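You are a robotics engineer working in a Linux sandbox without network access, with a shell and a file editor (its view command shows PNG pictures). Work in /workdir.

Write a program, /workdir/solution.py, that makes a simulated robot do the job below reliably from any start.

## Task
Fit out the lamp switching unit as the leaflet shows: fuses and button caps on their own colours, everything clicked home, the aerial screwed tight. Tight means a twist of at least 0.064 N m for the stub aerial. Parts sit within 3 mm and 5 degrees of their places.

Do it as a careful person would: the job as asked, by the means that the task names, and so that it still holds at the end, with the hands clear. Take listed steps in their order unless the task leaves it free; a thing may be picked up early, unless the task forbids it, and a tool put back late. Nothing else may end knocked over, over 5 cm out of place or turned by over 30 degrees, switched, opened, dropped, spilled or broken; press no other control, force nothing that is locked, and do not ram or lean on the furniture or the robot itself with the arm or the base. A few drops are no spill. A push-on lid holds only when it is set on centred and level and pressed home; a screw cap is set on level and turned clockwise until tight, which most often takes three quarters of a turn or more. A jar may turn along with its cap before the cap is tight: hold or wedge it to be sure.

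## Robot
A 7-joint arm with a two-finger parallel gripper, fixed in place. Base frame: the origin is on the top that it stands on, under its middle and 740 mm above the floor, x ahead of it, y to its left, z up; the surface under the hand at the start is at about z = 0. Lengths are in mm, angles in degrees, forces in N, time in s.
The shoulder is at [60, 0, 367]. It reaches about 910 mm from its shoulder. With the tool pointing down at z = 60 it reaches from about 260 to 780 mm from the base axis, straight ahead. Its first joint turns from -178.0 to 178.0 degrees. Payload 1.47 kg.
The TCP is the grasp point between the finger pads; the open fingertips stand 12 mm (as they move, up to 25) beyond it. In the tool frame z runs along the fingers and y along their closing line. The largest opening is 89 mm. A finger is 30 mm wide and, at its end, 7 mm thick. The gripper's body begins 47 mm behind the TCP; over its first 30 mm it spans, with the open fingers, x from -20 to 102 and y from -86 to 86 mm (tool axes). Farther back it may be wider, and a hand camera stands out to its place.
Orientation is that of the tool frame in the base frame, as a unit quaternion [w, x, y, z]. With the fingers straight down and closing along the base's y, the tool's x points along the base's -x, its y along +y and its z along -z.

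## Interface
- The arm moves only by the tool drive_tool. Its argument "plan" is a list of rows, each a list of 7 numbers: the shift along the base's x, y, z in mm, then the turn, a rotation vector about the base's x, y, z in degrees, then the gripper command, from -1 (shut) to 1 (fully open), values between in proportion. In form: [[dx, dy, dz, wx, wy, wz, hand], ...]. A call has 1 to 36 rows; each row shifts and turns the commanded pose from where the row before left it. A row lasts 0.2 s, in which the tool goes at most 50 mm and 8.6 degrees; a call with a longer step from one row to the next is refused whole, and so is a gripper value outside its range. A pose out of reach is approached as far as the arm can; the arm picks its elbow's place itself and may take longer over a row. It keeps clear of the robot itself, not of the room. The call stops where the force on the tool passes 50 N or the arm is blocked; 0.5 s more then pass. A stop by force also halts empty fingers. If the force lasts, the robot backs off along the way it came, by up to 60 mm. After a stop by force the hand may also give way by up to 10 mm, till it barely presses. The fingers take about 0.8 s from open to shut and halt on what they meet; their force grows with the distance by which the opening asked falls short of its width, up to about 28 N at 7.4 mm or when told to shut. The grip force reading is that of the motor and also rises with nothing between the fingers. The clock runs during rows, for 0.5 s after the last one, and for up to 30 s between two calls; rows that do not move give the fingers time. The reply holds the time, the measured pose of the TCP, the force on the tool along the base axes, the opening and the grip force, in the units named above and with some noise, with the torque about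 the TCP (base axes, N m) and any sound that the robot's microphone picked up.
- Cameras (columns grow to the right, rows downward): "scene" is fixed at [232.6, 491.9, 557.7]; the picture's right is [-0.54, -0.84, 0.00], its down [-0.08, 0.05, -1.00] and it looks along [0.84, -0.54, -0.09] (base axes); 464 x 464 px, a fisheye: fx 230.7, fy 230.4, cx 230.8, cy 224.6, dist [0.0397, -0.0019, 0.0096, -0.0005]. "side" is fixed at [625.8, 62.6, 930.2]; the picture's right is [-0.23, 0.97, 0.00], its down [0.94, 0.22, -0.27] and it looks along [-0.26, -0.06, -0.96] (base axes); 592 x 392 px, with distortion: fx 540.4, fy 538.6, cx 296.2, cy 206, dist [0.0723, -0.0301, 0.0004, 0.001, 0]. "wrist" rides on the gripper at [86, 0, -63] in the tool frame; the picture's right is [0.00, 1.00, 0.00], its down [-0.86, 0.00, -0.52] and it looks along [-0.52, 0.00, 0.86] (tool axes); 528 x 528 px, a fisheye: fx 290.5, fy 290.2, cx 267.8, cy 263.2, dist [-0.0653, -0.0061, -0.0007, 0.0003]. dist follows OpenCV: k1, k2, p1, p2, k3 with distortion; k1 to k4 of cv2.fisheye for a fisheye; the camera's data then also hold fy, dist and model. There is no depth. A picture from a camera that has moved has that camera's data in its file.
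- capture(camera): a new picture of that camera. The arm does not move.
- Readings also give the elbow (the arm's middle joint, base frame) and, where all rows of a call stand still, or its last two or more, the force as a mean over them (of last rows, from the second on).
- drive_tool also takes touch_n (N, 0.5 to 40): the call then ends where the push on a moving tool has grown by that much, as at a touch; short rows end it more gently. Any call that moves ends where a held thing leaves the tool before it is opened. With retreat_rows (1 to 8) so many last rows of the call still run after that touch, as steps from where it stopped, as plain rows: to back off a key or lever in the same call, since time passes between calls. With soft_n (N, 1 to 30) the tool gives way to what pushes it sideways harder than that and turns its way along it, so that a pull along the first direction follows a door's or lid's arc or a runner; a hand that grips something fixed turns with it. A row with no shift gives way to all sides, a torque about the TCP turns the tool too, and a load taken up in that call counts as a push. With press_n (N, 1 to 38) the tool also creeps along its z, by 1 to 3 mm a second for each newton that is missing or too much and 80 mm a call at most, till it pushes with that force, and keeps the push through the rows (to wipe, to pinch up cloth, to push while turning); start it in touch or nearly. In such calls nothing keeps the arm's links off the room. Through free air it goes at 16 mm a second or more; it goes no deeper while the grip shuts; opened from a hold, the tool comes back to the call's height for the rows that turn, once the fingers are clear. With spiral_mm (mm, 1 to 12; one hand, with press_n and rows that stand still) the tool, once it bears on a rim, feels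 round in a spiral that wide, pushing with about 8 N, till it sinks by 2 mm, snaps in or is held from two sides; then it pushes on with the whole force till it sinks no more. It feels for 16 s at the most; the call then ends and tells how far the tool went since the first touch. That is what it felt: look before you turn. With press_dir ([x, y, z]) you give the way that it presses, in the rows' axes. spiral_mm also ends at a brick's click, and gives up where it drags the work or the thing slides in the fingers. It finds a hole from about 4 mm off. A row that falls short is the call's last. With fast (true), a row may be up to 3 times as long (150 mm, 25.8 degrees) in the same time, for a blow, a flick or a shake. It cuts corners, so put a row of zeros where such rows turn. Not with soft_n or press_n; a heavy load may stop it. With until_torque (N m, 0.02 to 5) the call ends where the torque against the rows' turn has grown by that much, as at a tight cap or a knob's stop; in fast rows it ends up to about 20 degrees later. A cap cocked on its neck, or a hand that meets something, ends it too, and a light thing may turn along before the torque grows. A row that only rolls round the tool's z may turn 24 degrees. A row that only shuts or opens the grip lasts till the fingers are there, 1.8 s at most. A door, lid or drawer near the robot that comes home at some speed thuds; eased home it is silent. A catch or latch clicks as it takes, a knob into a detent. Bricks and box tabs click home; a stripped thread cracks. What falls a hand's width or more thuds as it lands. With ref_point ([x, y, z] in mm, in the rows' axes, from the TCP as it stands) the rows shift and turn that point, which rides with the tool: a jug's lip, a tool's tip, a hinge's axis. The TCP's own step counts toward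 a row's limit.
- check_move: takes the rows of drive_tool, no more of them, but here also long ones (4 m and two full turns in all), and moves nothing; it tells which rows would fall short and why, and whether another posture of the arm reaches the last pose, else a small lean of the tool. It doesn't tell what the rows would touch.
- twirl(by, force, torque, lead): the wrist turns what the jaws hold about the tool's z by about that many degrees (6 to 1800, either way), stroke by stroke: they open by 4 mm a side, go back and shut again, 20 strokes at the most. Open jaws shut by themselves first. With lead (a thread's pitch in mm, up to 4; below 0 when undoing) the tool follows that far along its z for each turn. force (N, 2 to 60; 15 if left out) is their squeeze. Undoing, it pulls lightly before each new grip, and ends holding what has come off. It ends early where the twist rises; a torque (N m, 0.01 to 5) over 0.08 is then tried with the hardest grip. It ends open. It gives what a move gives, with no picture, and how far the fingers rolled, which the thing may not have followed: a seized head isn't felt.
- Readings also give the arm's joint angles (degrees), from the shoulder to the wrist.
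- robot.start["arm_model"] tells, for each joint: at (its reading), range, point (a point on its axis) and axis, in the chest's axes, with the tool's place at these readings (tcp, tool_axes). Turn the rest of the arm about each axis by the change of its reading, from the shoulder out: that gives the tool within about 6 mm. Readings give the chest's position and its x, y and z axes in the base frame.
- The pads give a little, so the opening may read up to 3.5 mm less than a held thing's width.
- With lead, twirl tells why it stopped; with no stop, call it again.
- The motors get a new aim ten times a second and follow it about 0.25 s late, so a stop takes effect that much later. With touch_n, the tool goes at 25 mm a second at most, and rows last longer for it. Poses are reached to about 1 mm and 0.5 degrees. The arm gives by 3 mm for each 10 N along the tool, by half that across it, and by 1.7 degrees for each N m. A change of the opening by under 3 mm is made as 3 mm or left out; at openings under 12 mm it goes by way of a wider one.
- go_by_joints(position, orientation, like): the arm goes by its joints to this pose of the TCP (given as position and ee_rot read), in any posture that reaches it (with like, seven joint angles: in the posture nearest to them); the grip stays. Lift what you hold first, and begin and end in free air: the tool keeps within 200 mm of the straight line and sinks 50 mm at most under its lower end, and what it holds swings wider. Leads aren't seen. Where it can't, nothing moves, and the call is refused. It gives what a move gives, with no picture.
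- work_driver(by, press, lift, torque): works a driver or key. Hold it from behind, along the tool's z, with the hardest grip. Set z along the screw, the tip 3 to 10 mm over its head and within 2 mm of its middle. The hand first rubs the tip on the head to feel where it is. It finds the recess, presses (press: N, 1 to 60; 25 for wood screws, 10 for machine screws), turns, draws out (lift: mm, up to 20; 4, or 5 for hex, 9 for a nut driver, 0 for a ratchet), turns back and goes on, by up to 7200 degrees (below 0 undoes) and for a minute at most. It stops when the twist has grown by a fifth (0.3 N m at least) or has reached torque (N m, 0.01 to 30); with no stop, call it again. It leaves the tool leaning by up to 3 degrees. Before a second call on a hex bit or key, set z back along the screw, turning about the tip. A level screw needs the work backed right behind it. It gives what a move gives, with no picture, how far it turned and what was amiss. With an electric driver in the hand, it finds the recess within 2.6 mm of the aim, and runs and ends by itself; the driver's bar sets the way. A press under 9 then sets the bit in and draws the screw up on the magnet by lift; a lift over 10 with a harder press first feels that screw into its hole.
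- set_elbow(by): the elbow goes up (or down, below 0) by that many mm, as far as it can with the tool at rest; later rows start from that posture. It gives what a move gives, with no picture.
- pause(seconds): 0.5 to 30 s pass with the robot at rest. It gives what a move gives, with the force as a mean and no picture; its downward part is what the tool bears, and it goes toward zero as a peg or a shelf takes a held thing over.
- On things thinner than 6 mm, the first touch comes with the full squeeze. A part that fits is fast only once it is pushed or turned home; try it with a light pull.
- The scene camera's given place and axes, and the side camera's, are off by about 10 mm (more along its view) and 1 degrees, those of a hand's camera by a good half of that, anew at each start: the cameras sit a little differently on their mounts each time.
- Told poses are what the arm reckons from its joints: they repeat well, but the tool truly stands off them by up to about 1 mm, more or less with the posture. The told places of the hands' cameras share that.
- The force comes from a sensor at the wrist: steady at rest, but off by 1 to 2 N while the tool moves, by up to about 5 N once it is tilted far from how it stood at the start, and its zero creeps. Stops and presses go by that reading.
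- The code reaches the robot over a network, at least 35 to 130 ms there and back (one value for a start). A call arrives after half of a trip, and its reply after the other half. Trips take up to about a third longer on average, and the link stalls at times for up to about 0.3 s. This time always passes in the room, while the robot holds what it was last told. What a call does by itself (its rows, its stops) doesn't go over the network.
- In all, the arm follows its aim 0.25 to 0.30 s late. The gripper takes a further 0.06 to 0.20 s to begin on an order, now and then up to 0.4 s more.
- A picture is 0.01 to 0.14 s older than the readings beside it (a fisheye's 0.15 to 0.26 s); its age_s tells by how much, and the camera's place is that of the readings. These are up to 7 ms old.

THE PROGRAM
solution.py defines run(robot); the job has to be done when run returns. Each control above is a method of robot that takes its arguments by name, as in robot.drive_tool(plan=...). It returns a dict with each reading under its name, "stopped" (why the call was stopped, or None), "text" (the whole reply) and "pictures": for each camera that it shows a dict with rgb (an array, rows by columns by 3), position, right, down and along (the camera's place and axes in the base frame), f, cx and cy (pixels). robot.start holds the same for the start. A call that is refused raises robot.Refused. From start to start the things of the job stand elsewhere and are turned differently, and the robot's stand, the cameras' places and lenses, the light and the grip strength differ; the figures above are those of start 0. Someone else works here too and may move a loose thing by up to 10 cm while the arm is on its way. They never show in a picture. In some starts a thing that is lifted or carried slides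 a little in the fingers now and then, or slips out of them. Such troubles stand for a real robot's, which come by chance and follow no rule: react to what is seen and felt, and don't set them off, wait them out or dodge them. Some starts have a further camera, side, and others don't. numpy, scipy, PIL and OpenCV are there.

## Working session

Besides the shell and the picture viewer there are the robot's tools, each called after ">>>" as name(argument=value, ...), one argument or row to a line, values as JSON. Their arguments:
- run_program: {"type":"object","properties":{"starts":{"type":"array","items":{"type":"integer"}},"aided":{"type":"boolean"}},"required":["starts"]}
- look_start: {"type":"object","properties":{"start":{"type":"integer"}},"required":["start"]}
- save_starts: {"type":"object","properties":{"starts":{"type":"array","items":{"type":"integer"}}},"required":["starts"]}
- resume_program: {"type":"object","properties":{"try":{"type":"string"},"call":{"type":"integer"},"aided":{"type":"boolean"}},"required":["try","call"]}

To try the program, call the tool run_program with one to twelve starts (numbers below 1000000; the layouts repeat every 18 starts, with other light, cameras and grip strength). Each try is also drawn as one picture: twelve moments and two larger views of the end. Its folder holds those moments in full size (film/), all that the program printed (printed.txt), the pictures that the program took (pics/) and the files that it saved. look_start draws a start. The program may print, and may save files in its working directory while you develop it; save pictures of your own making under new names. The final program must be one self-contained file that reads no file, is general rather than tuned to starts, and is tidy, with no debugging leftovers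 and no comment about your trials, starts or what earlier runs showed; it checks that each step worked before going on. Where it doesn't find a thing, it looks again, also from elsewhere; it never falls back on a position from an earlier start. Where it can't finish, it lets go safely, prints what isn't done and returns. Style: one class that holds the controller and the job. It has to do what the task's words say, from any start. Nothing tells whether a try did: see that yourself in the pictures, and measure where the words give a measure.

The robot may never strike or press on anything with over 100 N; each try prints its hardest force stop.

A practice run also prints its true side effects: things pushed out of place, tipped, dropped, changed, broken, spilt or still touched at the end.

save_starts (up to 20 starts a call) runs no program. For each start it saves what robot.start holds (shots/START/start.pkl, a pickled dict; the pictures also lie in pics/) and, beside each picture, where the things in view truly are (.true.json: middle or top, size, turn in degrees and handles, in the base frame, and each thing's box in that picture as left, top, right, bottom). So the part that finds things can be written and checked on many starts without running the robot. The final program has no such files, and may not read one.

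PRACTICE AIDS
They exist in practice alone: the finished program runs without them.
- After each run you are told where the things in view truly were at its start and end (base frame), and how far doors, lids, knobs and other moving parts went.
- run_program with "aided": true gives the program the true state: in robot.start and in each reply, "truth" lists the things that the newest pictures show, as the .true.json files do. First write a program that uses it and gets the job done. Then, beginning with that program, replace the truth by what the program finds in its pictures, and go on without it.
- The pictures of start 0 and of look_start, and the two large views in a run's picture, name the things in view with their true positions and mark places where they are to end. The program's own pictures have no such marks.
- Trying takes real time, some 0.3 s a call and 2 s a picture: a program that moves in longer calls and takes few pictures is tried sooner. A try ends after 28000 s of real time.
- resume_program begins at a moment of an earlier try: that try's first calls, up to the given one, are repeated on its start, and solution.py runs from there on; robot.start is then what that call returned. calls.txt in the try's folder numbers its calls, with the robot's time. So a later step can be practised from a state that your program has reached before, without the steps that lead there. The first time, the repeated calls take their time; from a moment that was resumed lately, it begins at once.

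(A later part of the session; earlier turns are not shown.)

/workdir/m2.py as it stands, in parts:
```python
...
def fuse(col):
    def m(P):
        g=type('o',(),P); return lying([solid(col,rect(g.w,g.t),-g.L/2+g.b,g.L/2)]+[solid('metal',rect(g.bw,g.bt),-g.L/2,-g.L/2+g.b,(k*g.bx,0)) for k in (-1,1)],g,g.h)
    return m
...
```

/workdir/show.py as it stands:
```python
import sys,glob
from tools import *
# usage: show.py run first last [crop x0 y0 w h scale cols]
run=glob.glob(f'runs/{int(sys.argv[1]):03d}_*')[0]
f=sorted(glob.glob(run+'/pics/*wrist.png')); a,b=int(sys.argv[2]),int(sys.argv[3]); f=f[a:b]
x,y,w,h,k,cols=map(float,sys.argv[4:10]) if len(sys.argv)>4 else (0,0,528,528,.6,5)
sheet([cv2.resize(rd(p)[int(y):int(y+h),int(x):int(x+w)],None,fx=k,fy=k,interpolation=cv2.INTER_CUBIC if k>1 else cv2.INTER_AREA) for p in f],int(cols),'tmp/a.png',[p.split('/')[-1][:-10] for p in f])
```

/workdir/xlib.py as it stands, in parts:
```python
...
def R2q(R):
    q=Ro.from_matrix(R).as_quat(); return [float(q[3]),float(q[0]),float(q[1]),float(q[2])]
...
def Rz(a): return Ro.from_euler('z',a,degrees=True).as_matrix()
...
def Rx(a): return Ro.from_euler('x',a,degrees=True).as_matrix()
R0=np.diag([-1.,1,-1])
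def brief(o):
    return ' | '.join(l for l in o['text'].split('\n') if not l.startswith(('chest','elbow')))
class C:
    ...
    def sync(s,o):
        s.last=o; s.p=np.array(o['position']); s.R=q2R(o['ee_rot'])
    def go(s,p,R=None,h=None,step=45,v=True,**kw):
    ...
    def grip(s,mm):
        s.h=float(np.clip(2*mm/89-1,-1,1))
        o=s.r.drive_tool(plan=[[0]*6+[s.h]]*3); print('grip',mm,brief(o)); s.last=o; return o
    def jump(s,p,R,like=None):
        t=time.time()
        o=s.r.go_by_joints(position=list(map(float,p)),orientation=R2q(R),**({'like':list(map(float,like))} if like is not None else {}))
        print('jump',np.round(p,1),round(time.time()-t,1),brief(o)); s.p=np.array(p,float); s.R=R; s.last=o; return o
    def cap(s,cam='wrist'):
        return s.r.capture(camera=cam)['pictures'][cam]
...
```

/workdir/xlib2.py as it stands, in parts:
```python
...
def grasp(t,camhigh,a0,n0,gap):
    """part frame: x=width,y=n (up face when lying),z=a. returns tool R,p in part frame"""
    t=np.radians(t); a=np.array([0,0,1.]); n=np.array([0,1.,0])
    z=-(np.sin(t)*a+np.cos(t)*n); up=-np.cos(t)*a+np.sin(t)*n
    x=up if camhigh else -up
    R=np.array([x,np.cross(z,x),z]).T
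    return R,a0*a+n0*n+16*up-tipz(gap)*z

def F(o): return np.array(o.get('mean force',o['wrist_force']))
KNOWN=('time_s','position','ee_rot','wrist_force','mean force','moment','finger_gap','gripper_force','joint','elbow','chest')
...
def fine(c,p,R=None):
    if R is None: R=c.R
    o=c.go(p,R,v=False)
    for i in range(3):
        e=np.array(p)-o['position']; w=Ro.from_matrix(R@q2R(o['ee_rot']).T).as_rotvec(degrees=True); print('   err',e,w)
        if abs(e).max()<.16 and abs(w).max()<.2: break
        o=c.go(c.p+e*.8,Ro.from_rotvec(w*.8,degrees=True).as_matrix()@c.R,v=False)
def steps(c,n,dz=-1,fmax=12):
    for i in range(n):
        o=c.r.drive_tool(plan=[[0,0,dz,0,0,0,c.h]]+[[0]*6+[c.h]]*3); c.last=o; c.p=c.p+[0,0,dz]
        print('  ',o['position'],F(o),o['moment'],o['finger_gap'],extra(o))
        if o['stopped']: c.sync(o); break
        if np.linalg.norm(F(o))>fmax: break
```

>>> resume_program(
  try="009_start0",
  call=64,
  aided=true,
)

```text
start 0: the program ran to its end; ended at 236 s after 114 calls; force stops 0; side effects: none; picture: runs/012_start0/film.png
truly, at the start (base frame, mm): lamp switching unit middle [313.0, -137.0, 11.0], turned 47.0 degrees; relay middle [238.0, -36.0, 11.0], turned -134.0 degrees; relay middle [305.0, 128.0, 11.0], turned 77.0 degrees; relay middle [560.0, -147.0, 11.0], turned -13.0 degrees; purple fuse middle [510.0, -110.0, 3.0], turned -44.0 degrees; red fuse middle [564.0, -232.0, 3.0], turned 79.0 degrees; yellow fuse middle [504.0, -34.0, 3.0], turned 89.0 degrees; blue button cap middle [384.0, 74.0, 7.0], turned 19.0 degrees; white button cap middle [220.0, 73.0, 7.0], turned -3.0 degrees; orange button cap middle [248.0, 200.0, 7.0], turned -37.0 degrees; radio board middle [665.0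, -149.0, 6.0], turned -42.0 degrees; stub aerial middle [502.0, -254.0, 6.0], turned -106.0 degrees; leaflet middle [649.0, 115.0, 133.0], turned -57.0 degrees
truly, at the end (base frame, mm): lamp switching unit middle [312.0, -136.0, 11.0], turned 47.0 degrees; relay middle [238.0, -36.0, 11.0], turned -134.0 degrees; relay middle [305.0, 128.0, 11.0], turned 77.0 degrees; relay middle [560.0, -147.0, 11.0], turned -13.0 degrees; purple fuse middle [262.0, -216.0, 16.0], turned -145.0 degrees; red fuse middle [564.0, -232.0, 3.0], turned 79.0 degrees; yellow fuse middle [504.0, -34.0, 3.0], turned 89.0 degrees; blue button cap middle [289.0, -226.0, 21.0], turned 23.0 degrees; white button cap middle [220.0, 73.0, 7.0], turned -3.0 degrees; orange button cap middle [248.0, 200.0, 7.0], turned -37.0 degrees; radio board middle [665.0, -149.0, 6.0], turned -42.0 degrees; stub aerial middle [502.0, -254.0, 6.0], turned -106.0 degrees
01] 19.6 []
   [291.1, -227.1, 48.1] [-0.21 -0.23  0.28] [0.04, -0.06, 0.01] 19.6 []
   [291.1, -227.5, 47.4] [ 0.13 -0.67  0.71] [0.03, -0.05, 0.01] 19.6 []
   [291.4, -227.8, 46.6] [ 0.65 -1.29  0.62] [-0.01, -0.08, 0.01] 19.6 []
   [291.3, -227.8, 45.6] [ 0.53 -1.02  0.37] [0.01, -0.06, 0.01] 19.6 []
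   [291.4, -227.6, 44.5] [ 0.26 -0.55  0.26] [0.0, -0.04, 0.0] 19.6 []
   [291.5, -228.0, 43.6] [-0.1  -0.18  1.33] [-0.01, -0.05, 0.0] 19.6 []
   [291.6, -228.1, 43.5] [-0.48  0.19  3.53] [0.02, -0.02, 0.01] 19.6 []
   [291.5, -228.1, 43.5] [-0.02  0.07  5.76] [0.02, -0.04, 0.01] 19.6 []
   [291.6, -228.3, 43.4] [-0.54  0.58  8.83] [0.03, -0.02, 0.01] 19.6 []
   [291.5, -228.1, 42.5] [-1.16  1.16  9.64] [0.06, -0.04, 0.0] 19.6 ['heard: snap']
   [291.5, -228.1, 42.4] [-1.64  1.39 12.3 ] [0.12, -0.01, -0.01] 19.6 []
   [291.6, -228.2, 42.2] [-2.12  1.85 15.12] [0.1, 0.02, 0.0] 19.6 []
   [291.8, -228.3, 41.6] [-2.63  2.24 17.11] [0.08, 0.04, -0.01] 19.6 []
   [291.8, -228.4, 41.2] [-2.68  2.28 17.14] [0.09, 0.02, -0.01] 19.6 []
   [292.0, -228.5, 39.8] [-2.44  2.11 17.19] [0.08, -0.03, 0.0] 19.6 []
   [292.1, -228.6, 39.3] [-2.46  2.12 17.21] [0.07, 0.0, -0.01] 19.6 []
   [292.4, -228.8, 37.9] [-2.27  1.85 17.36] [0.06, -0.03, -0.01] 19.6 []
   [292.4, -228.7, 37.7] [-2.42  0.21 17.2 ] [0.06, -0.03, 0.0] 19.6 []
   [292.5, -228.8, 36.5] [-2.19 -0.04 16.9 ] [0.03, -0.05, 0.0] 19.6 []
pull
   [292.5, -228.8, 36.4] [-1.68 -0.53 13.95] [0.0, -0.04, 0.02] 19.6 []
   [292.4, -228.8, 36.3] [-1.09 -1.02 10.91] [-0.01, -0.03, 0.02] 19.6 []
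   [292.4, -228.8, 36.3] [-0.41 -1.6   7.73] [-0.06, -0.04, 0.0] 19.6 []
   [292.4, -228.8, 36.3] [ 0.32 -2.19  4.47] [-0.06, -0.02, 0.01] 19.6 []
   [292.4, -228.7, 36.3] [ 0.92 -2.82  1.52] [-0.06, -0.09, 0.04] 19.6 []
   [292.3, -228.7, 36.3] [ 1.56 -3.5  -1.67] [-0.03, -0.11, 0.03] 19.6 []
   [292.2, -228.6, 36.3] [ 0.58 -3.29 -3.69] [-0.03, -0.13, 0.0] 19.6 []
   [291.2, -228.2, 36.4] [ 0.36 -3.33 -6.18] [-0.06, -0.07, 0.0] 19.6 []
   [290.5, -227.6, 36.3] [-0.23 -3.11 -8.69] [-0.1, -0.03, 0.0] 19.6 []
   [290.7, -227.2, 36.8] [ -0.67  -1.79 -11.96] [-0.06, -0.04, 0.02] 19.6 []
grip 34 time_s: 234.6 | position: [291.0, -227.2, 36.1] | ee_rot: [0.003, 0.932, -0.362, -0.003] | wrist_force: [-0.4, 0.0, 0.1] | mean force: [-0.56, 0.22, 0.09] | moment: [0.01, -0.06, 0.01] | finger_gap: 34.3 | gripper_force: 0.0 | joint angles: [-56.6, 21.7, 5.3, 154.6, -31.1, 4.5, 21.8] | joints allow a turn about the tool's z of: [230.0, -230.0]
```

```bash
cd /workdir; cut -c1-130 runs/012_start0/printed.txt | head -85; python show.py 12 0 20 130 130 280 280 1.1 5
```

```text
grip 30 time_s: 84.5 | position: [264.8, -203.5, 69.5] | ee_rot: [-0.004, 0.932, -0.363, -0.003] | wrist_force: [-0.3, 0.0, 0.0] |
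   err [ 0.23 -0.22  0.16] [-0.55 -0.15  0.1 ]
   err [-0.97  0.38  0.16] [ 0.11 -0.04  0.1 ]
   err [ 0.33 -0.22  0.26] [ 0.11 -0.04  0.1 ]
grip 0 time_s: 91.0 | position: [264.2, -203.1, 47.2] | ee_rot: [-0.001, 0.933, -0.361, 0.0] | wrist_force: [-1.9, 0.3, 1.5] | mea
pull
   [264.2, -203.0, 48.3] [-0.13  0.07 -0.77] [0.0, -0.03, -0.01] 18.7 []
   [264.4, -203.3, 50.5] [-0.57  0.77  0.81] [0.01, -0.03, -0.01] 18.7 []
   [264.4, -203.3, 50.5] [-0.26  0.15  0.47] [0.0, -0.05, -0.01] 18.7 []
   [264.3, -203.2, 51.2] [ 0.   -0.27 -1.27] [0.0, -0.04, 0.0] 18.7 []
   [264.3, -203.3, 52.8] [-0.35  0.2   1.29] [-0.02, -0.04, 0.0] 18.7 []
   [264.2, -203.2, 53.7] [-0.33 -0.24  0.5 ] [0.01, -0.07, 0.0] 18.7 []
   [264.4, -203.1, 54.8] [-0.26 -0.07 -0.08] [0.0, -0.07, 0.0] 18.7 []
   [264.2, -203.1, 55.8] [-0.28 -0.1  -0.15] [0.01, -0.04, 0.0] 18.7 []
   [264.2, -203.0, 56.7] [-0.25 -0.18 -0.19] [0.02, -0.07, 0.0] 18.7 []
   [264.3, -203.2, 57.5] [-0.25 -0.12 -0.22] [0.01, -0.06, 0.0] 18.7 []
   [264.2, -202.9, 58.4] [-0.21 -0.06 -0.17] [0.0, -0.05, 0.0] 18.7 []
   [264.3, -203.1, 59.7] [-0.29  0.01 -0.18] [-0.02, -0.06, -0.01] 18.7 []
   [264.3, -203.0, 60.4] [-0.22  0.02 -0.11] [-0.02, -0.05, -0.01] 18.7 []
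   [264.4, -203.0, 61.4] [-0.21  0.   -0.17] [0.0, -0.05, 0.0] 18.7 []
push
   [264.1, -203.1, 60.4] [-0.24 -0.06 -0.08] [0.01, -0.03, -0.01] 18.7 []
   [264.0, -203.0, 59.2] [-0.15 -0.14  0.  ] [0.01, -0.05, 0.0] 18.7 []
   [264.2, -203.2, 58.2] [-0.04 -0.17  0.03] [0.01, 0.0, 0.0] 18.7 []
   [264.1, -203.1, 58.2] [-0.02 -0.16  0.05] [0.01, -0.02, 0.0] 18.7 []
   [264.0, -202.9, 57.0] [-0.1  -0.14  0.06] [-0.01, -0.04, 0.0] 18.7 []
   [263.9, -203.0, 55.8] [-0.1  -0.15  0.01] [0.0, -0.02, -0.01] 18.7 []
   [264.1, -203.0, 54.8] [-0.08 -0.04  0.1 ] [-0.01, -0.02, 0.0] 18.7 []
   [264.0, -203.0, 53.9] [ 0.27 -0.25  1.02] [0.0, -0.09, 0.0] 18.7 []
   [264.2, -203.2, 53.3] [ 0.19 -0.2   2.27] [0.01, -0.07, 0.0] 18.7 []
   [264.4, -203.1, 52.6] [-0.14  0.03  3.79] [-0.01, -0.05, 0.0] 18.7 []
   [264.2, -203.2, 51.8] [-0.79  0.22  6.56] [0.03, -0.02, 0.01] 18.7 []
   [264.4, -203.4, 50.9] [-0.86  0.31  6.77] [0.02, 0.0, 0.0] 18.7 []
   [264.4, -203.3, 50.4] [-1.07  0.66  8.49] [0.03, -0.02, 0.01] 18.7 []
   [264.3, -203.0, 49.5] [-1.43  1.06 10.64] [0.05, -0.01, 0.0] 18.7 []
   [264.3, -203.0, 49.1] [-1.86  1.43 13.3 ] [0.04, -0.01, 0.01] 18.7 []
   [264.3, -203.0, 49.0] [-2.04  1.49 14.03] [0.03, 0.01, 0.0] 18.7 []
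   [264.2, -203.0, 46.5] [-1.16  0.53  7.18] [0.01, -0.02, 0.0] 18.7 ['heard: snap']
   [264.3, -202.9, 45.4] [-1.28  0.1   7.2 ] [0.01, -0.03, -0.01] 18.7 []
   [264.2, -202.8, 45.0] [-1.5   0.25  9.24] [0.02, -0.03, 0.0] 18.7 []
   [264.2, -202.9, 44.8] [-1.88  0.77 13.18] [0.05, -0.01, 0.02] 18.7 []
   [264.3, -203.1, 44.6] [-2.18  1.27 17.58] [0.05, 0.0, -0.01] 18.7 []
   [264.3, -203.3, 43.6] [-2.11  0.95 17.7 ] [0.01, -0.01, 0.0] 18.7 []
   [264.5, -203.4, 43.3] [-2.86  1.52 22.02] [0.08, 0.05, -0.01] 18.7 []
pull
   [264.5, -203.4, 43.3] [-2.63  1.31 18.99] [0.03, 0.04, 0.04] 18.7 []
   [264.5, -203.4, 43.3] [-1.97  0.91 14.44] [0.03, 0.05, -0.03] 18.7 []
   [264.5, -203.4, 43.4] [-1.23  0.43  9.83] [0.01, -0.02, 0.02] 18.7 []
   [264.4, -203.4, 43.4] [-0.58  0.01  5.21] [-0.01, -0.07, 0.0] 18.7 []
   [264.4, -203.5, 43.5] [ 0.04 -0.37  0.43] [-0.04, -0.08, -0.01] 18.7 []
   [264.4, -203.5, 43.7] [ 0.34 -0.28 -3.77] [0.0, -0.07, 0.02] 18.7 []
   [264.4, -203.7, 44.2] [ 0.33 -0.05 -7.12] [0.0, -0.09, 0.01] 18.7 []
   [264.8, -203.7, 44.8] [-0.02  0.38 -7.16] [0.03, -0.1, 0.0] 18.7 []
   [264.6, -203.8, 46.4] [ 0.37  0.66 -7.25] [-0.01, -0.08, 0.01] 18.7 []
   [264.8, -203.9, 47.3] [ 2.17 -0.07 -7.21] [-0.01, -0.16, 0.0] 18.7 []
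   [264.5, -203.7, 49.8] [ 2.15 -0.28 -1.22] [-0.02, -0.17, 0.0] 18.7 []
   [264.5, -203.8, 51.1] [ 2.32 -0.31  1.03] [0.0, -0.14, 0.0] 18.7 ['heard: pop']
grip 30 time_s: 164.0 | position: [263.9, -203.3, 50.3] | ee_rot: [-0.001, 0.933, -0.361, -0.001] | wrist_force: [-0.2, -0.1, 0.0]
grip 34 time_s: 170.3 | position: [384.1, 74.8, 109.6] | ee_rot: [-0.002, 0.932, -0.362, 0.0] | wrist_force: [-0.1, 0.0, 0.0] | me
   err [-0.16  0.5  -0.35] [-0.15 -0.07 -0.01]
   err [-0.16  0.5  -0.45] [-0.15 -0.07 -0.01]
   err [-0.06 -0.8   0.55] [-0.15 -0.07 -0.01]
grip 0 time_s: 177.3 | position: [384.8, 74.6, 28.5] | ee_rot: [-0.001, 0.932, -0.362, 0.003] | wrist_force: [-0.2, -0.1, 0.7] | m
   err [-0.91  0.28  0.05] [-0.3  -0.13 -0.01]
   err [-0.11 -0.22  0.25] [-0.3  -0.13 -0.01]
   err [0.69 0.38 0.25] [ 0.02  0.36 -0.01]
push cap
   [291.1, -227.3, 51.9] [-0.22 -0.14  0.11] [0.03, -0.05, 0.0] 19.6 []
   [290.8, -227.4, 50.5] [-0.11 -0.06  0.18] [0.0, -0.02, 0.01] 19.6 []
   [291.1, -227.1, 49.5] [-0.2  -0.17  0.24] [0.02, -0.05, 0.01] 19.6 []
   [291.1, -227.1, 48.1] [-0.21 -0.23  0.28] [0.04, -0.06, 0.01] 19.6 []
   [291.1, -227.5, 47.4] [ 0.13 -0.67  0.71] [0.03, -0.05, 0.01] 19.6 []
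   [291.4, -227.8, 46.6] [ 0.65 -1.29  0.62] [-0.01, -0.08, 0.01] 19.6 []
   [291.3, -227.8, 45.6] [ 0.53 -1.02  0.37] [0.01, -0.06, 0.01] 19.6 []
   [291.4, -227.6, 44.5] [ 0.26 -0.55  0.26] [0.0, -0.04, 0.0] 19.6 []
   [291.5, -228.0, 43.6] [-0.1  -0.18  1.33] [-0.01, -0.05, 0.0] 19.6 []
   [291.6, -228.1, 43.5] [-0.48  0.19  3.53] [0.02, -0.02, 0.01] 19.6 []
   [291.5, -228.1, 43.5] [-0.02  0.07  5.76] [0.02, -0.04, 0.01] 19.6 []
   [291.6, -228.3, 43.4] [-0.54  0.58  8.83] [0.03, -0.02, 0.01] 19.6 []
   [291.5, -228.1, 42.5] [-1.16  1.16  9.64] [0.06, -0.04, 0.0] 19.6 ['heard: snap']
   [291.5, -228.1, 42.4] [-1.64  1.39 12.3 ] [0.12, -0.01, -0.01] 19.6 []
   [291.6, -228.2, 42.2] [-2.12  1.85 15.12] [0.1, 0.02, 0.0] 19.6 []
   [291.8, -228.3, 41.6] [-2.63  2.24 17.11] [0.08, 0.04, -0.01] 19.6 []
   [291.8, -228.4, 41.2] [-2.68  2.28 17.14] [0.09, 0.02, -0.01] 19.6 []
   [292.0, -228.5, 39.8] [-2.44  2.11 17.19] [0.08, -0.03, 0.0] 19.6 []
```

View /workdir/tmp/a.png

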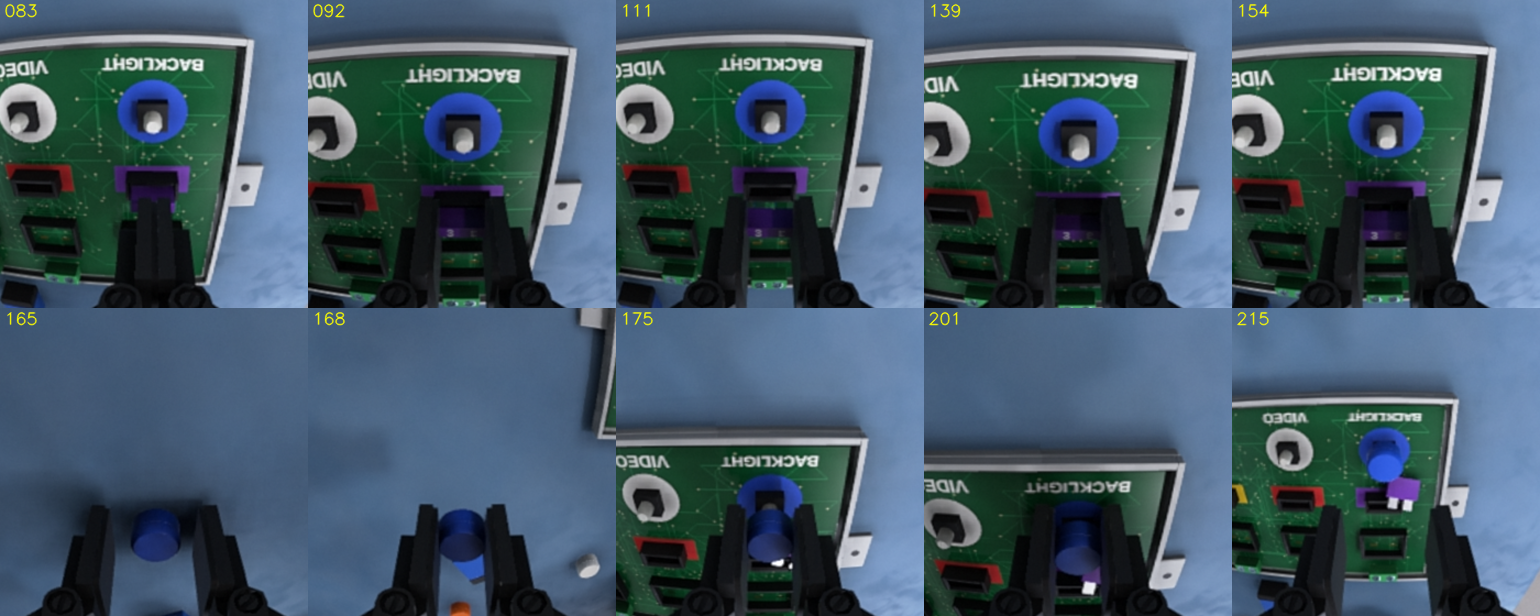

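```bash
cd /workdir
cat > x1.py <<'EOF'
def extra(o): return [l for l in o['text'].split('\n') if not l.startswith(KNOWN+('joints allow',))]
def run(robot):
    c=C(robot); c.h=-1
    c.p=c.p+0
    o=robot.drive_tool(plan=[[0]*6+[-1]]*2); c.sync(o)
    print('push'); steps(c,24,dz=-1,fmax=7); c.cap()
    print('back'); 
    for i in range(6):
        steps(c,1,dz=.7)
        if F(c.last)[2]<.5: break
    c.cap(); c.grip(23); c.cap(); c.grip(30); c.cap(); c.go(c.p+[0,0,20],v=False); c.cap(); robot.pause(seconds=5); c.cap()
EOF
cat xlib.py xlib2.py x1.py > solution.py; sed -n 105,114p runs/012_start0/calls.txt; grep -n capture runs/012_start0/calls.txt
```

```text
105 138.3 s drive_tool
106 139.7 s drive_tool
107 141.1 s drive_tool
108 142.5 s drive_tool
109 144.0 s drive_tool
110 145.4 s drive_tool
111 145.4 s capture
112 146.9 s drive_tool
113 148.3 s drive_tool
114 149.7 s drive_tool
4:4 9.4 s capture
6:6 10.9 s capture
10:10 16.8 s capture
12:12 18.4 s capture
14:14 19.7 s capture
15:15 19.8 s capture
18:18 25.5 s capture
23:23 30.6 s capture
28:28 35.6 s capture
52:52 68.4 s capture
55:55 71.3 s capture
57:57 72.6 s capture
64:64 81.4 s capture
72:72 91.1 s capture
87:87 112.6 s capture
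111:111 145.4 s capture
124:124 162.6 s capture
133:133 175.4 s capture
136:136 178.8 s capture
142:142 186.5 s capture
165:165 217.9 s capture
178:178 236.1 s capture
```

>>> resume_program(
  try="012_start0",
  call=87,
  aided=true,
)

```text
start 0: the program ran to its end; ended at 148 s after 28 calls; force stops 0; side effects: none; picture: runs/013_start0/film.png
truly, at the start (base frame, mm): lamp switching unit middle [313.0, -137.0, 11.0], turned 47.0 degrees; relay middle [238.0, -36.0, 11.0], turned -134.0 degrees; relay middle [305.0, 128.0, 11.0], turned 77.0 degrees; relay middle [560.0, -147.0, 11.0], turned -13.0 degrees; purple fuse middle [510.0, -110.0, 3.0], turned -44.0 degrees; red fuse middle [564.0, -232.0, 3.0], turned 79.0 degrees; yellow fuse middle [504.0, -34.0, 3.0], turned 89.0 degrees; blue button cap middle [384.0, 74.0, 7.0], turned 19.0 degrees; white button cap middle [220.0, 73.0, 7.0], turned -3.0 degrees; orange button cap middle [248.0, 200.0, 7.0], turned -37.0 degrees; radio board middle [665.0, -149.0, 6.0], turned -42.0 degrees; stub aerial middle [502.0, -254.0, 6.0], turned -106.0 degrees; leaflet middle [649.0, 115.0, 133.0], turned -57.0 degrees
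truly, at the end (base frame, mm): lamp switching unit middle [313.0, -137.0, 11.0], turned 47.0 degrees; relay middle [238.0, -36.0, 11.0], turned -134.0 degrees; relay middle [305.0, 128.0, 11.0], turned 77.0 degrees; relay middle [560.0, -147.0, 11.0], turned -13.0 degrees; purple fuse middle [265.0, -204.0, 24.0], turned -133.0 degrees; red fuse middle [564.0, -232.0, 3.0], turned 79.0 degrees; yellow fuse middle [504.0, -34.0, 3.0], turned 89.0 degrees; blue button cap middle [384.0, 74.0, 7.0], turned 19.0 degrees; white button cap middle [220.0, 73.0, 7.0], turned -3.0 degrees; orange button cap middle [248.0, 200.0, 7.0], turned -37.0 degrees; radio board middle [665.0, -149.0, 6.0], turned -42.0 degrees; stub aerial middle [502.0, -254.0, 6.0], turned -106.0 degrees
push
   [264.1, -203.0, 60.4] [-0.23 -0.05 -0.07] [0.01, -0.04, 0.0] 18.7 []
   [264.1, -203.1, 59.4] [-0.22 -0.01  0.  ] [-0.01, -0.05, -0.01] 18.7 []
   [264.3, -203.3, 58.6] [-0.19 -0.09 -0.01] [0.0, -0.05, 0.0] 18.7 []
   [264.2, -203.2, 58.6] [-0.16 -0.09  0.  ] [0.01, -0.05, 0.0] 18.7 []
   [263.9, -202.9, 56.8] [-0.12 -0.16 -0.01] [0.02, -0.05, 0.0] 18.7 []
   [263.9, -203.1, 55.7] [-0.18 -0.16  0.04] [0.02, -0.06, 0.0] 18.7 []
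   [264.0, -203.2, 54.8] [-0.11 -0.21  0.06] [0.03, -0.02, 0.0] 18.7 []
   [264.3, -203.1, 53.9] [ 0.41 -0.38  1.1 ] [0.02, -0.06, 0.0] 18.7 []
   [264.1, -203.2, 53.3] [ 0.24 -0.25  2.33] [0.01, -0.03, 0.0] 18.7 []
   [264.2, -203.3, 52.2] [-0.14 -0.1   3.69] [0.05, -0.04, 0.0] 18.7 []
   [264.2, -202.9, 51.8] [-0.79  0.16  6.51] [0.03, -0.03, 0.0] 18.7 []
   [264.2, -203.3, 50.8] [-0.83  0.25  6.78] [0.0, -0.03, 0.0] 18.7 []
   [264.2, -203.2, 50.4] [-1.    0.57  8.49] [0.04, 0.0, -0.01] 18.7 []
back
   [264.2, -203.3, 50.3] [-0.58  0.2   5.81] [0.02, -0.04, -0.02] 18.7 []
   [264.2, -203.3, 50.4] [ 0.11 -0.4   0.89] [-0.02, -0.05, 0.0] 18.7 []
   [264.2, -203.3, 50.5] [-0.07 -0.28  0.88] [0.01, -0.06, -0.01] 18.7 []
   [264.2, -203.3, 51.2] [ 0.11 -0.49 -1.31] [0.01, -0.06, -0.01] 18.7 []
grip 23 time_s: 139.4 | position: [264.2, -203.3, 51.2] | ee_rot: [0.0, 0.933, -0.361, 0.001] | wrist_force: [-0.2, -0.1, 0.1] | mean force: [-0.2, -0.2, -0.06] | moment: [0.01, -0.05, 0.0] | finger_gap: 22.9 | gripper_force: 0.2 | joint angles: [-81.3, 17.9, 22.9, 159.1, -57.4, 8.0, 40.0] | joints allow a turn about the tool's z of: [230.0, -230.0]
grip 30 time_s: 140.9 | position: [264.2, -203.3, 51.1] | ee_rot: [0.0, 0.933, -0.361, 0.001] | wrist_force: [-0.2, -0.3, 0.1] | mean force: [-0.21, -0.19, 0.09] | moment: [0.04, -0.05, 0.0] | finger_gap: 29.9 | gripper_force: 0.0 | joint angles: [-81.3, 17.9, 22.8, 159.1, -57.4, 8.0, 40.0] | joints allow a turn about the tool's z of: [230.0, -230.0]
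```

```bash
cd /workdir; python show.py 13 0 20 130 130 280 280 1.1 4
```

```text
(no output)
```

View /workdir/tmp/a.png

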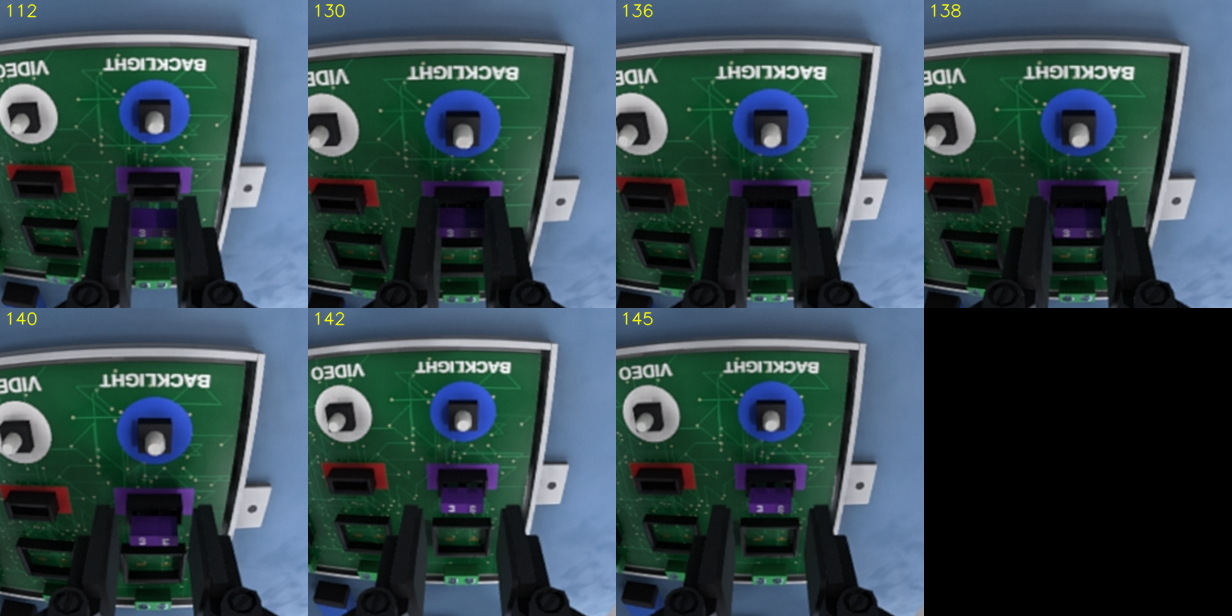

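```bash
cd /workdir
tail -1 runs/013_start0/calls.txt
cat > x1.py <<'EOF'
def extra(o): return [l for l in o['text'].split('\n') if not l.startswith(KNOWN+('joints allow',))]
def run(robot):
    c=C(robot); c.h=-1
    U=np.array([313.25,-136.65,0]); RU=Rz(47.54)
    o=robot.drive_tool(plan=[[0]*6+[-1]]*2); c.sync(o)
    pp=U+RU@[-82,-9,0]; R=Rz(137.54)@R0
    c.go(pp+[0,0,24.3+37],R,v=False)
    o=robot.drive_tool(plan=[[0,0,-1,0,0,0,-1]]*20,touch_n=22); print(brief(o)); c.sync(o)
    c.go(pp+[0,0,130],v=False); c.grip(44); c.cap()
    Rp=Rz(-12.88)@Rx(90); pp=np.array([560.22,-146.37,10.5])-Rp@[0,0,17.5]
    Rg,pg=grasp(52,True,29,-8,28)
    R=Rp@Rg; p=pp+Rp@pg; print(p,R2q(R))
    c.jump(p+[0,0,120],R); c.go(p+[0,0,40],v=False); c.cap(); fine(c,p,R); c.cap(); c.grip(0); c.go(p+[0,0,120],v=False); c.cap()
    Rp=RU@Rz(180); pp=U+RU@[-82,32,8]
    R=Rp@Rg; p=pp+Rp@pg; print('home',p)
    c.jump(p+[0,0,100],R); fine(c,p+[0,0,25],R); c.cap(); fine(c,p+[0,0,11],R); c.cap()
    steps(c,20,fmax=25); c.cap()
EOF
cat xlib.py xlib2.py x1.py > solution.py
```

```text
115 147.9 s capture
```

>>> resume_program(
  try="013_start0",
  call=115,
  aided=true,
)

```text
start 0: the program ran to its end; ended at 212 s after 49 calls; force stops 0; side effects: sw relay lava is still touched; picture: runs/014_start0/film.png
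truly, at the start (base frame, mm): lamp switching unit middle [313.0, -137.0, 11.0], turned 47.0 degrees; relay middle [238.0, -36.0, 11.0], turned -134.0 degrees; relay middle [305.0, 128.0, 11.0], turned 77.0 degrees; relay middle [560.0, -147.0, 11.0], turned -13.0 degrees; purple fuse middle [510.0, -110.0, 3.0], turned -44.0 degrees; red fuse middle [564.0, -232.0, 3.0], turned 79.0 degrees; yellow fuse middle [504.0, -34.0, 3.0], turned 89.0 degrees; blue button cap middle [384.0, 74.0, 7.0], turned 19.0 degrees; white button cap middle [220.0, 73.0, 7.0], turned -3.0 degrees; orange button cap middle [248.0, 200.0, 7.0], turned -37.0 degrees; radio board middle [665.0, -149.0, 6.0], turned -42.0 degrees; stub aerial middle [502.0, -254.0, 6.0], turned -106.0 degrees; leaflet middle [649.0, 115.0, 133.0], turned -57.0 degrees
truly, at the end (base frame, mm): lamp switching unit middle [313.0, -137.0, 11.0], turned 47.0 degrees; relay middle [238.0, -36.0, 11.0], turned -134.0 degrees; relay middle [305.0, 128.0, 11.0], turned 77.0 degrees; relay middle [234.0, -176.0, 25.0], turned -132.0 degrees; purple fuse middle [283.0, -208.0, 11.0], turned -22.0 degrees; red fuse middle [564.0, -232.0, 3.0], turned 79.0 degrees; yellow fuse middle [504.0, -34.0, 3.0], turned 89.0 degrees; blue button cap middle [384.0, 74.0, 7.0], turned 19.0 degrees; white button cap middle [220.0, 73.0, 7.0], turned -3.0 degrees; orange button cap middle [248.0, 200.0, 7.0], turned -37.0 degrees; radio board middle [665.0, -149.0, 6.0], turned -42.0 degrees; stub aerial middle [502.0, -254.0, 6.0], turned -106.0 degrees
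   err [-0.19 -0.58 -0.77] [-0.1   0.07  0.16]
   err [0.61 0.32 0.43] [-0.08 -0.05 -0.35]
grip 0 time_s: 168.3 | position: [556.2, -166.8, 30.2] | ee_rot: [-0.272, 0.705, 0.56, 0.34] | wrist_force: [-0.3, 0.1, 0.4] | mean force: [-0.28, -0.01, 0.16] | moment: [0.0, -0.05, -0.04] | finger_gap: 27.9 | gripper_force: 27.7 | joint angles: [-77.7, 76.2, 51.4, 93.9, -9.4, 54.0, -113.6] | joints allow a turn about the tool's z of: [330.0, -80.0]
home [ 248.92 -188.93   46.64]
jump [ 248.9 -188.9  146.6] 3.3 time_s: 173.7 | position: [248.5, -188.9, 146.2] | ee_rot: [-0.117, 0.882, -0.342, -0.302] | wrist_force: [-0.1, 0.0, -0.3] | moment: [-0.02, -0.04, 0.0] | finger_gap: 27.9 | gripper_force: 27.9 | joint angles: [-75.4, 14.7, 31.2, 136.3, -8.2, 69.4, 5.4]
   err [ 0.32 -0.13  0.54] [ 0.18  0.24 -0.06]
   err [-0.68  0.17 -0.16] [-0.16 -0.24 -0.16]
   err [ 0.62 -0.43 -0.36] [-0.06 -0.09  0.35]
   err [ 0.22 -0.23  0.24] [-0.01 -0.15 -0.22]
   err [-0.78  0.57  0.14] [ 0.04 -0.13  0.31]
   err [ 0.32 -0.13 -0.36] [ 0.24  0.38 -0.09]
   [248.7, -189.0, 56.9] [-0.14 -0.06 -0.29] [0.01, -0.04, 0.0] 27.9 []
   [248.6, -188.8, 55.8] [-0.18 -0.07 -0.32] [0.0, -0.05, 0.0] 27.9 []
   [248.7, -188.9, 54.7] [-0.18 -0.07 -0.28] [-0.01, -0.05, 0.0] 27.9 []
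   [248.5, -188.9, 53.6] [-0.48 -0.28  0.6 ] [0.02, 0.0, 0.0] 27.9 []
   [248.4, -188.7, 53.1] [-0.53 -0.06  1.91] [0.03, -0.01, 0.01] 27.9 []
   [248.4, -188.8, 52.7] [-0.57  0.1   2.84] [0.06, -0.01, -0.01] 27.9 []
   [248.7, -188.8, 51.6] [-0.88  0.26  5.11] [0.09, 0.05, 0.0] 27.9 []
   [248.7, -188.8, 51.3] [-1.14  0.45  6.88] [0.12, 0.08, -0.01] 27.9 []
   [248.6, -188.9, 50.9] [-1.48  0.62  9.7 ] [0.18, 0.14, 0.0] 27.9 []
   [248.8, -189.2, 50.3] [-1.56  0.66  9.53] [0.15, 0.12, 0.0] 27.9 []
   [248.9, -188.9, 49.8] [-1.84  0.9  12.29] [0.19, 0.18, 0.0] 27.9 []
   [248.9, -189.0, 49.5] [-1.98  1.06 13.67] [0.22, 0.2, -0.01] 27.9 []
   [248.8, -188.7, 46.9] [-1.86  0.88 10.5 ] [0.18, 0.14, -0.01] 27.9 ['heard: snap']
   [248.8, -188.7, 46.6] [-1.62  0.81  9.83] [0.18, 0.12, -0.02] 27.9 []
   [248.7, -188.9, 45.8] [-1.79  0.97 11.52] [0.14, 0.16, 0.01] 27.9 []
   [248.8, -188.9, 45.8] [-2.12  1.21 14.25] [0.21, 0.14, -0.03] 27.9 []
   [248.8, -189.0, 45.7] [-2.55  1.52 17.68] [0.26, 0.22, 0.01] 27.9 []
   [248.9, -189.0, 45.6] [-2.97  1.77 21.13] [0.27, 0.28, -0.01] 27.9 []
   [249.0, -189.1, 45.5] [-3.32  2.05 24.58] [0.35, 0.27, 0.01] 27.9 []
   [249.0, -189.1, 45.4] [-3.7   2.28 27.74] [0.36, 0.32, -0.01] 27.9 []
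```

```bash
cd /workdir; python show.py 14 0 20 100 100 330 300 1.1 4; tail -1 runs/014_start0/calls.txt; head -14 runs/014_start0/printed.txt | cut -c1-520
```

```text
164 212.3 s capture
time_s: 153.9 | position: [265.1, -205.5, 56.2] | ee_rot: [0.002, 0.932, -0.362, 0.001] | wrist_force: [-1.3, -1.1, 4.0] | moment: [-0.02, -0.01, 0.0] | finger_gap: 0.0 | gripper_force: 22.3 | joint angles: [-82.1, 16.5, 24.4, 159.6, -53.7, 8.5, 37.2] | joints allow a turn about the tool's z of: [230.0, -230.0] | stopped in row 13: the force on the tool changed by as much as was asked; the commanded pose now lies on the row's line, as far along as the tool got
grip 44 time_s: 157.7 | position: [263.4, -201.4, 129.0] | ee_rot: [-0.002, 0.933, -0.361, -0.001] | wrist_force: [-0.3, -0.2, -0.2] | mean force: [-0.23, -0.13, -0.09] | moment: [0.03, -0.07, 0.0] | finger_gap: 43.6 | gripper_force: 0.0 | joint angles: [-99.1, -14.2, 61.8, 164.7, 30.7, 25.6, -23.9] | joints allow a turn about the tool's z of: [90.0, -170.0]
[ 555.51 -166.98   30.33] [-0.2732515704930474, 0.7028172463204757, 0.560248744699471, 0.3427868748366162]
jump [ 555.5 -167.   150.3] 1.5 time_s: 160.2 | position: [555.9, -166.8, 150.5] | ee_rot: [-0.273, 0.702, 0.56, 0.344] | wrist_force: [-0.1, -0.1, -0.1] | moment: [0.02, -0.03, -0.02] | finger_gap: 43.6 | gripper_force: 0.0 | joint angles: [-84.5, 64.5, 60.6, 100.5, -5.2, 60.1, -107.8]
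   err [0.31 0.22 0.53] [-0.1   0.07  0.16]
   err [-0.19 -0.58 -0.77] [-0.1   0.07  0.16]
   err [0.61 0.32 0.43] [-0.08 -0.05 -0.35]
grip 0 time_s: 168.3 | position: [556.2, -166.8, 30.2] | ee_rot: [-0.272, 0.705, 0.56, 0.34] | wrist_force: [-0.3, 0.1, 0.4] | mean force: [-0.28, -0.01, 0.16] | moment: [0.0, -0.05, -0.04] | finger_gap: 27.9 | gripper_force: 27.7 | joint angles: [-77.7, 76.2, 51.4, 93.9, -9.4, 54.0, -113.6] | joints allow a turn about the tool's z of: [330.0, -80.0]
home [ 248.92 -188.93   46.64]
jump [ 248.9 -188.9  146.6] 3.3 time_s: 173.7 | position: [248.5, -188.9, 146.2] | ee_rot: [-0.117, 0.882, -0.342, -0.302] | wrist_force: [-0.1, 0.0, -0.3] | moment: [-0.02, -0.04, 0.0] | finger_gap: 27.9 | gripper_force: 27.9 | joint angles: [-75.4, 14.7, 31.2, 136.3, -8.2, 69.4, 5.4]
   err [ 0.32 -0.13  0.54] [ 0.18  0.24 -0.06]
   err [-0.68  0.17 -0.16] [-0.16 -0.24 -0.16]
   err [ 0.62 -0.43 -0.36] [-0.06 -0.09  0.35]
   err [ 0.22 -0.23  0.24] [-0.01 -0.15 -0.22]
```

View /workdir/tmp/a.png

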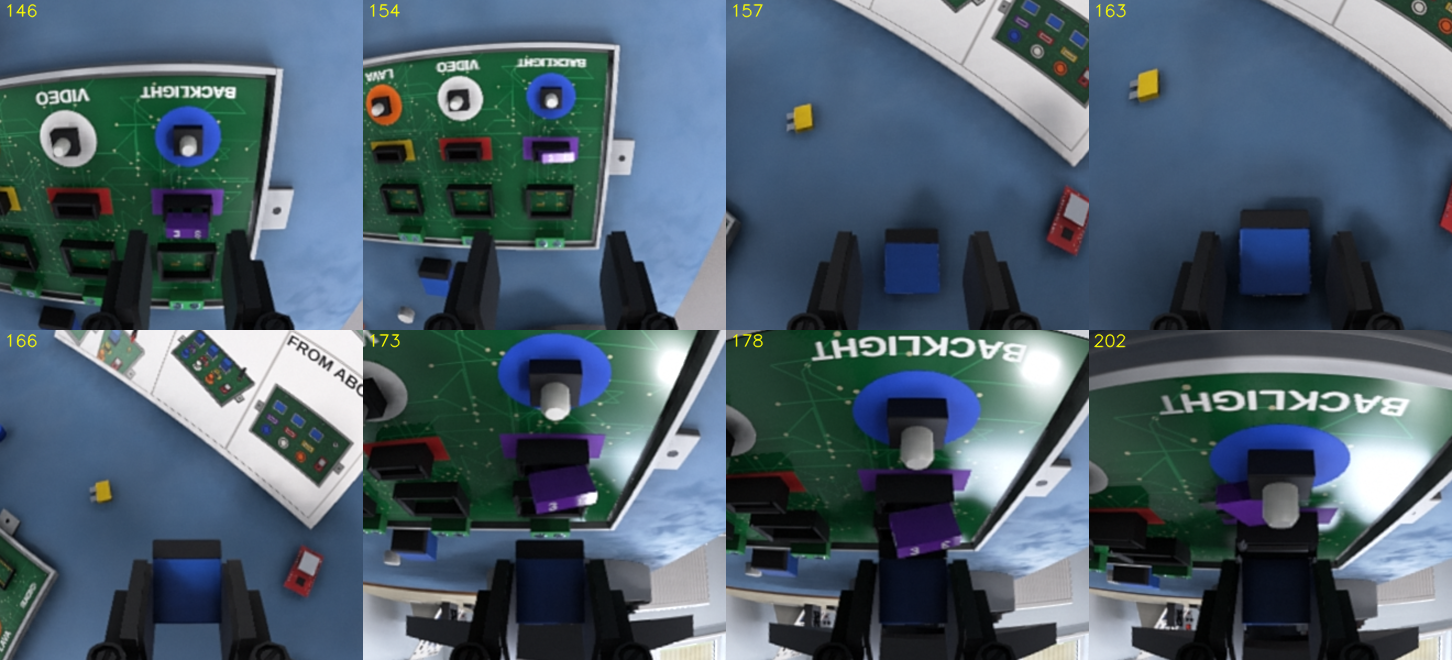

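```bash
cd /workdir
cat > x1.py <<'EOF'
def run(robot):
    c=C(robot)
    for i in range(2):
        o=robot.drive_tool(plan=[[0]*6+[-1]]*8); print(o['finger_gap'],o['gripper_force'],end=' | ')
    print(robot.start['chest position'],list(robot.start['pictures']))
EOF
cat xlib.py xlib2.py x1.py > solution.py
```

```text
(no output)
```

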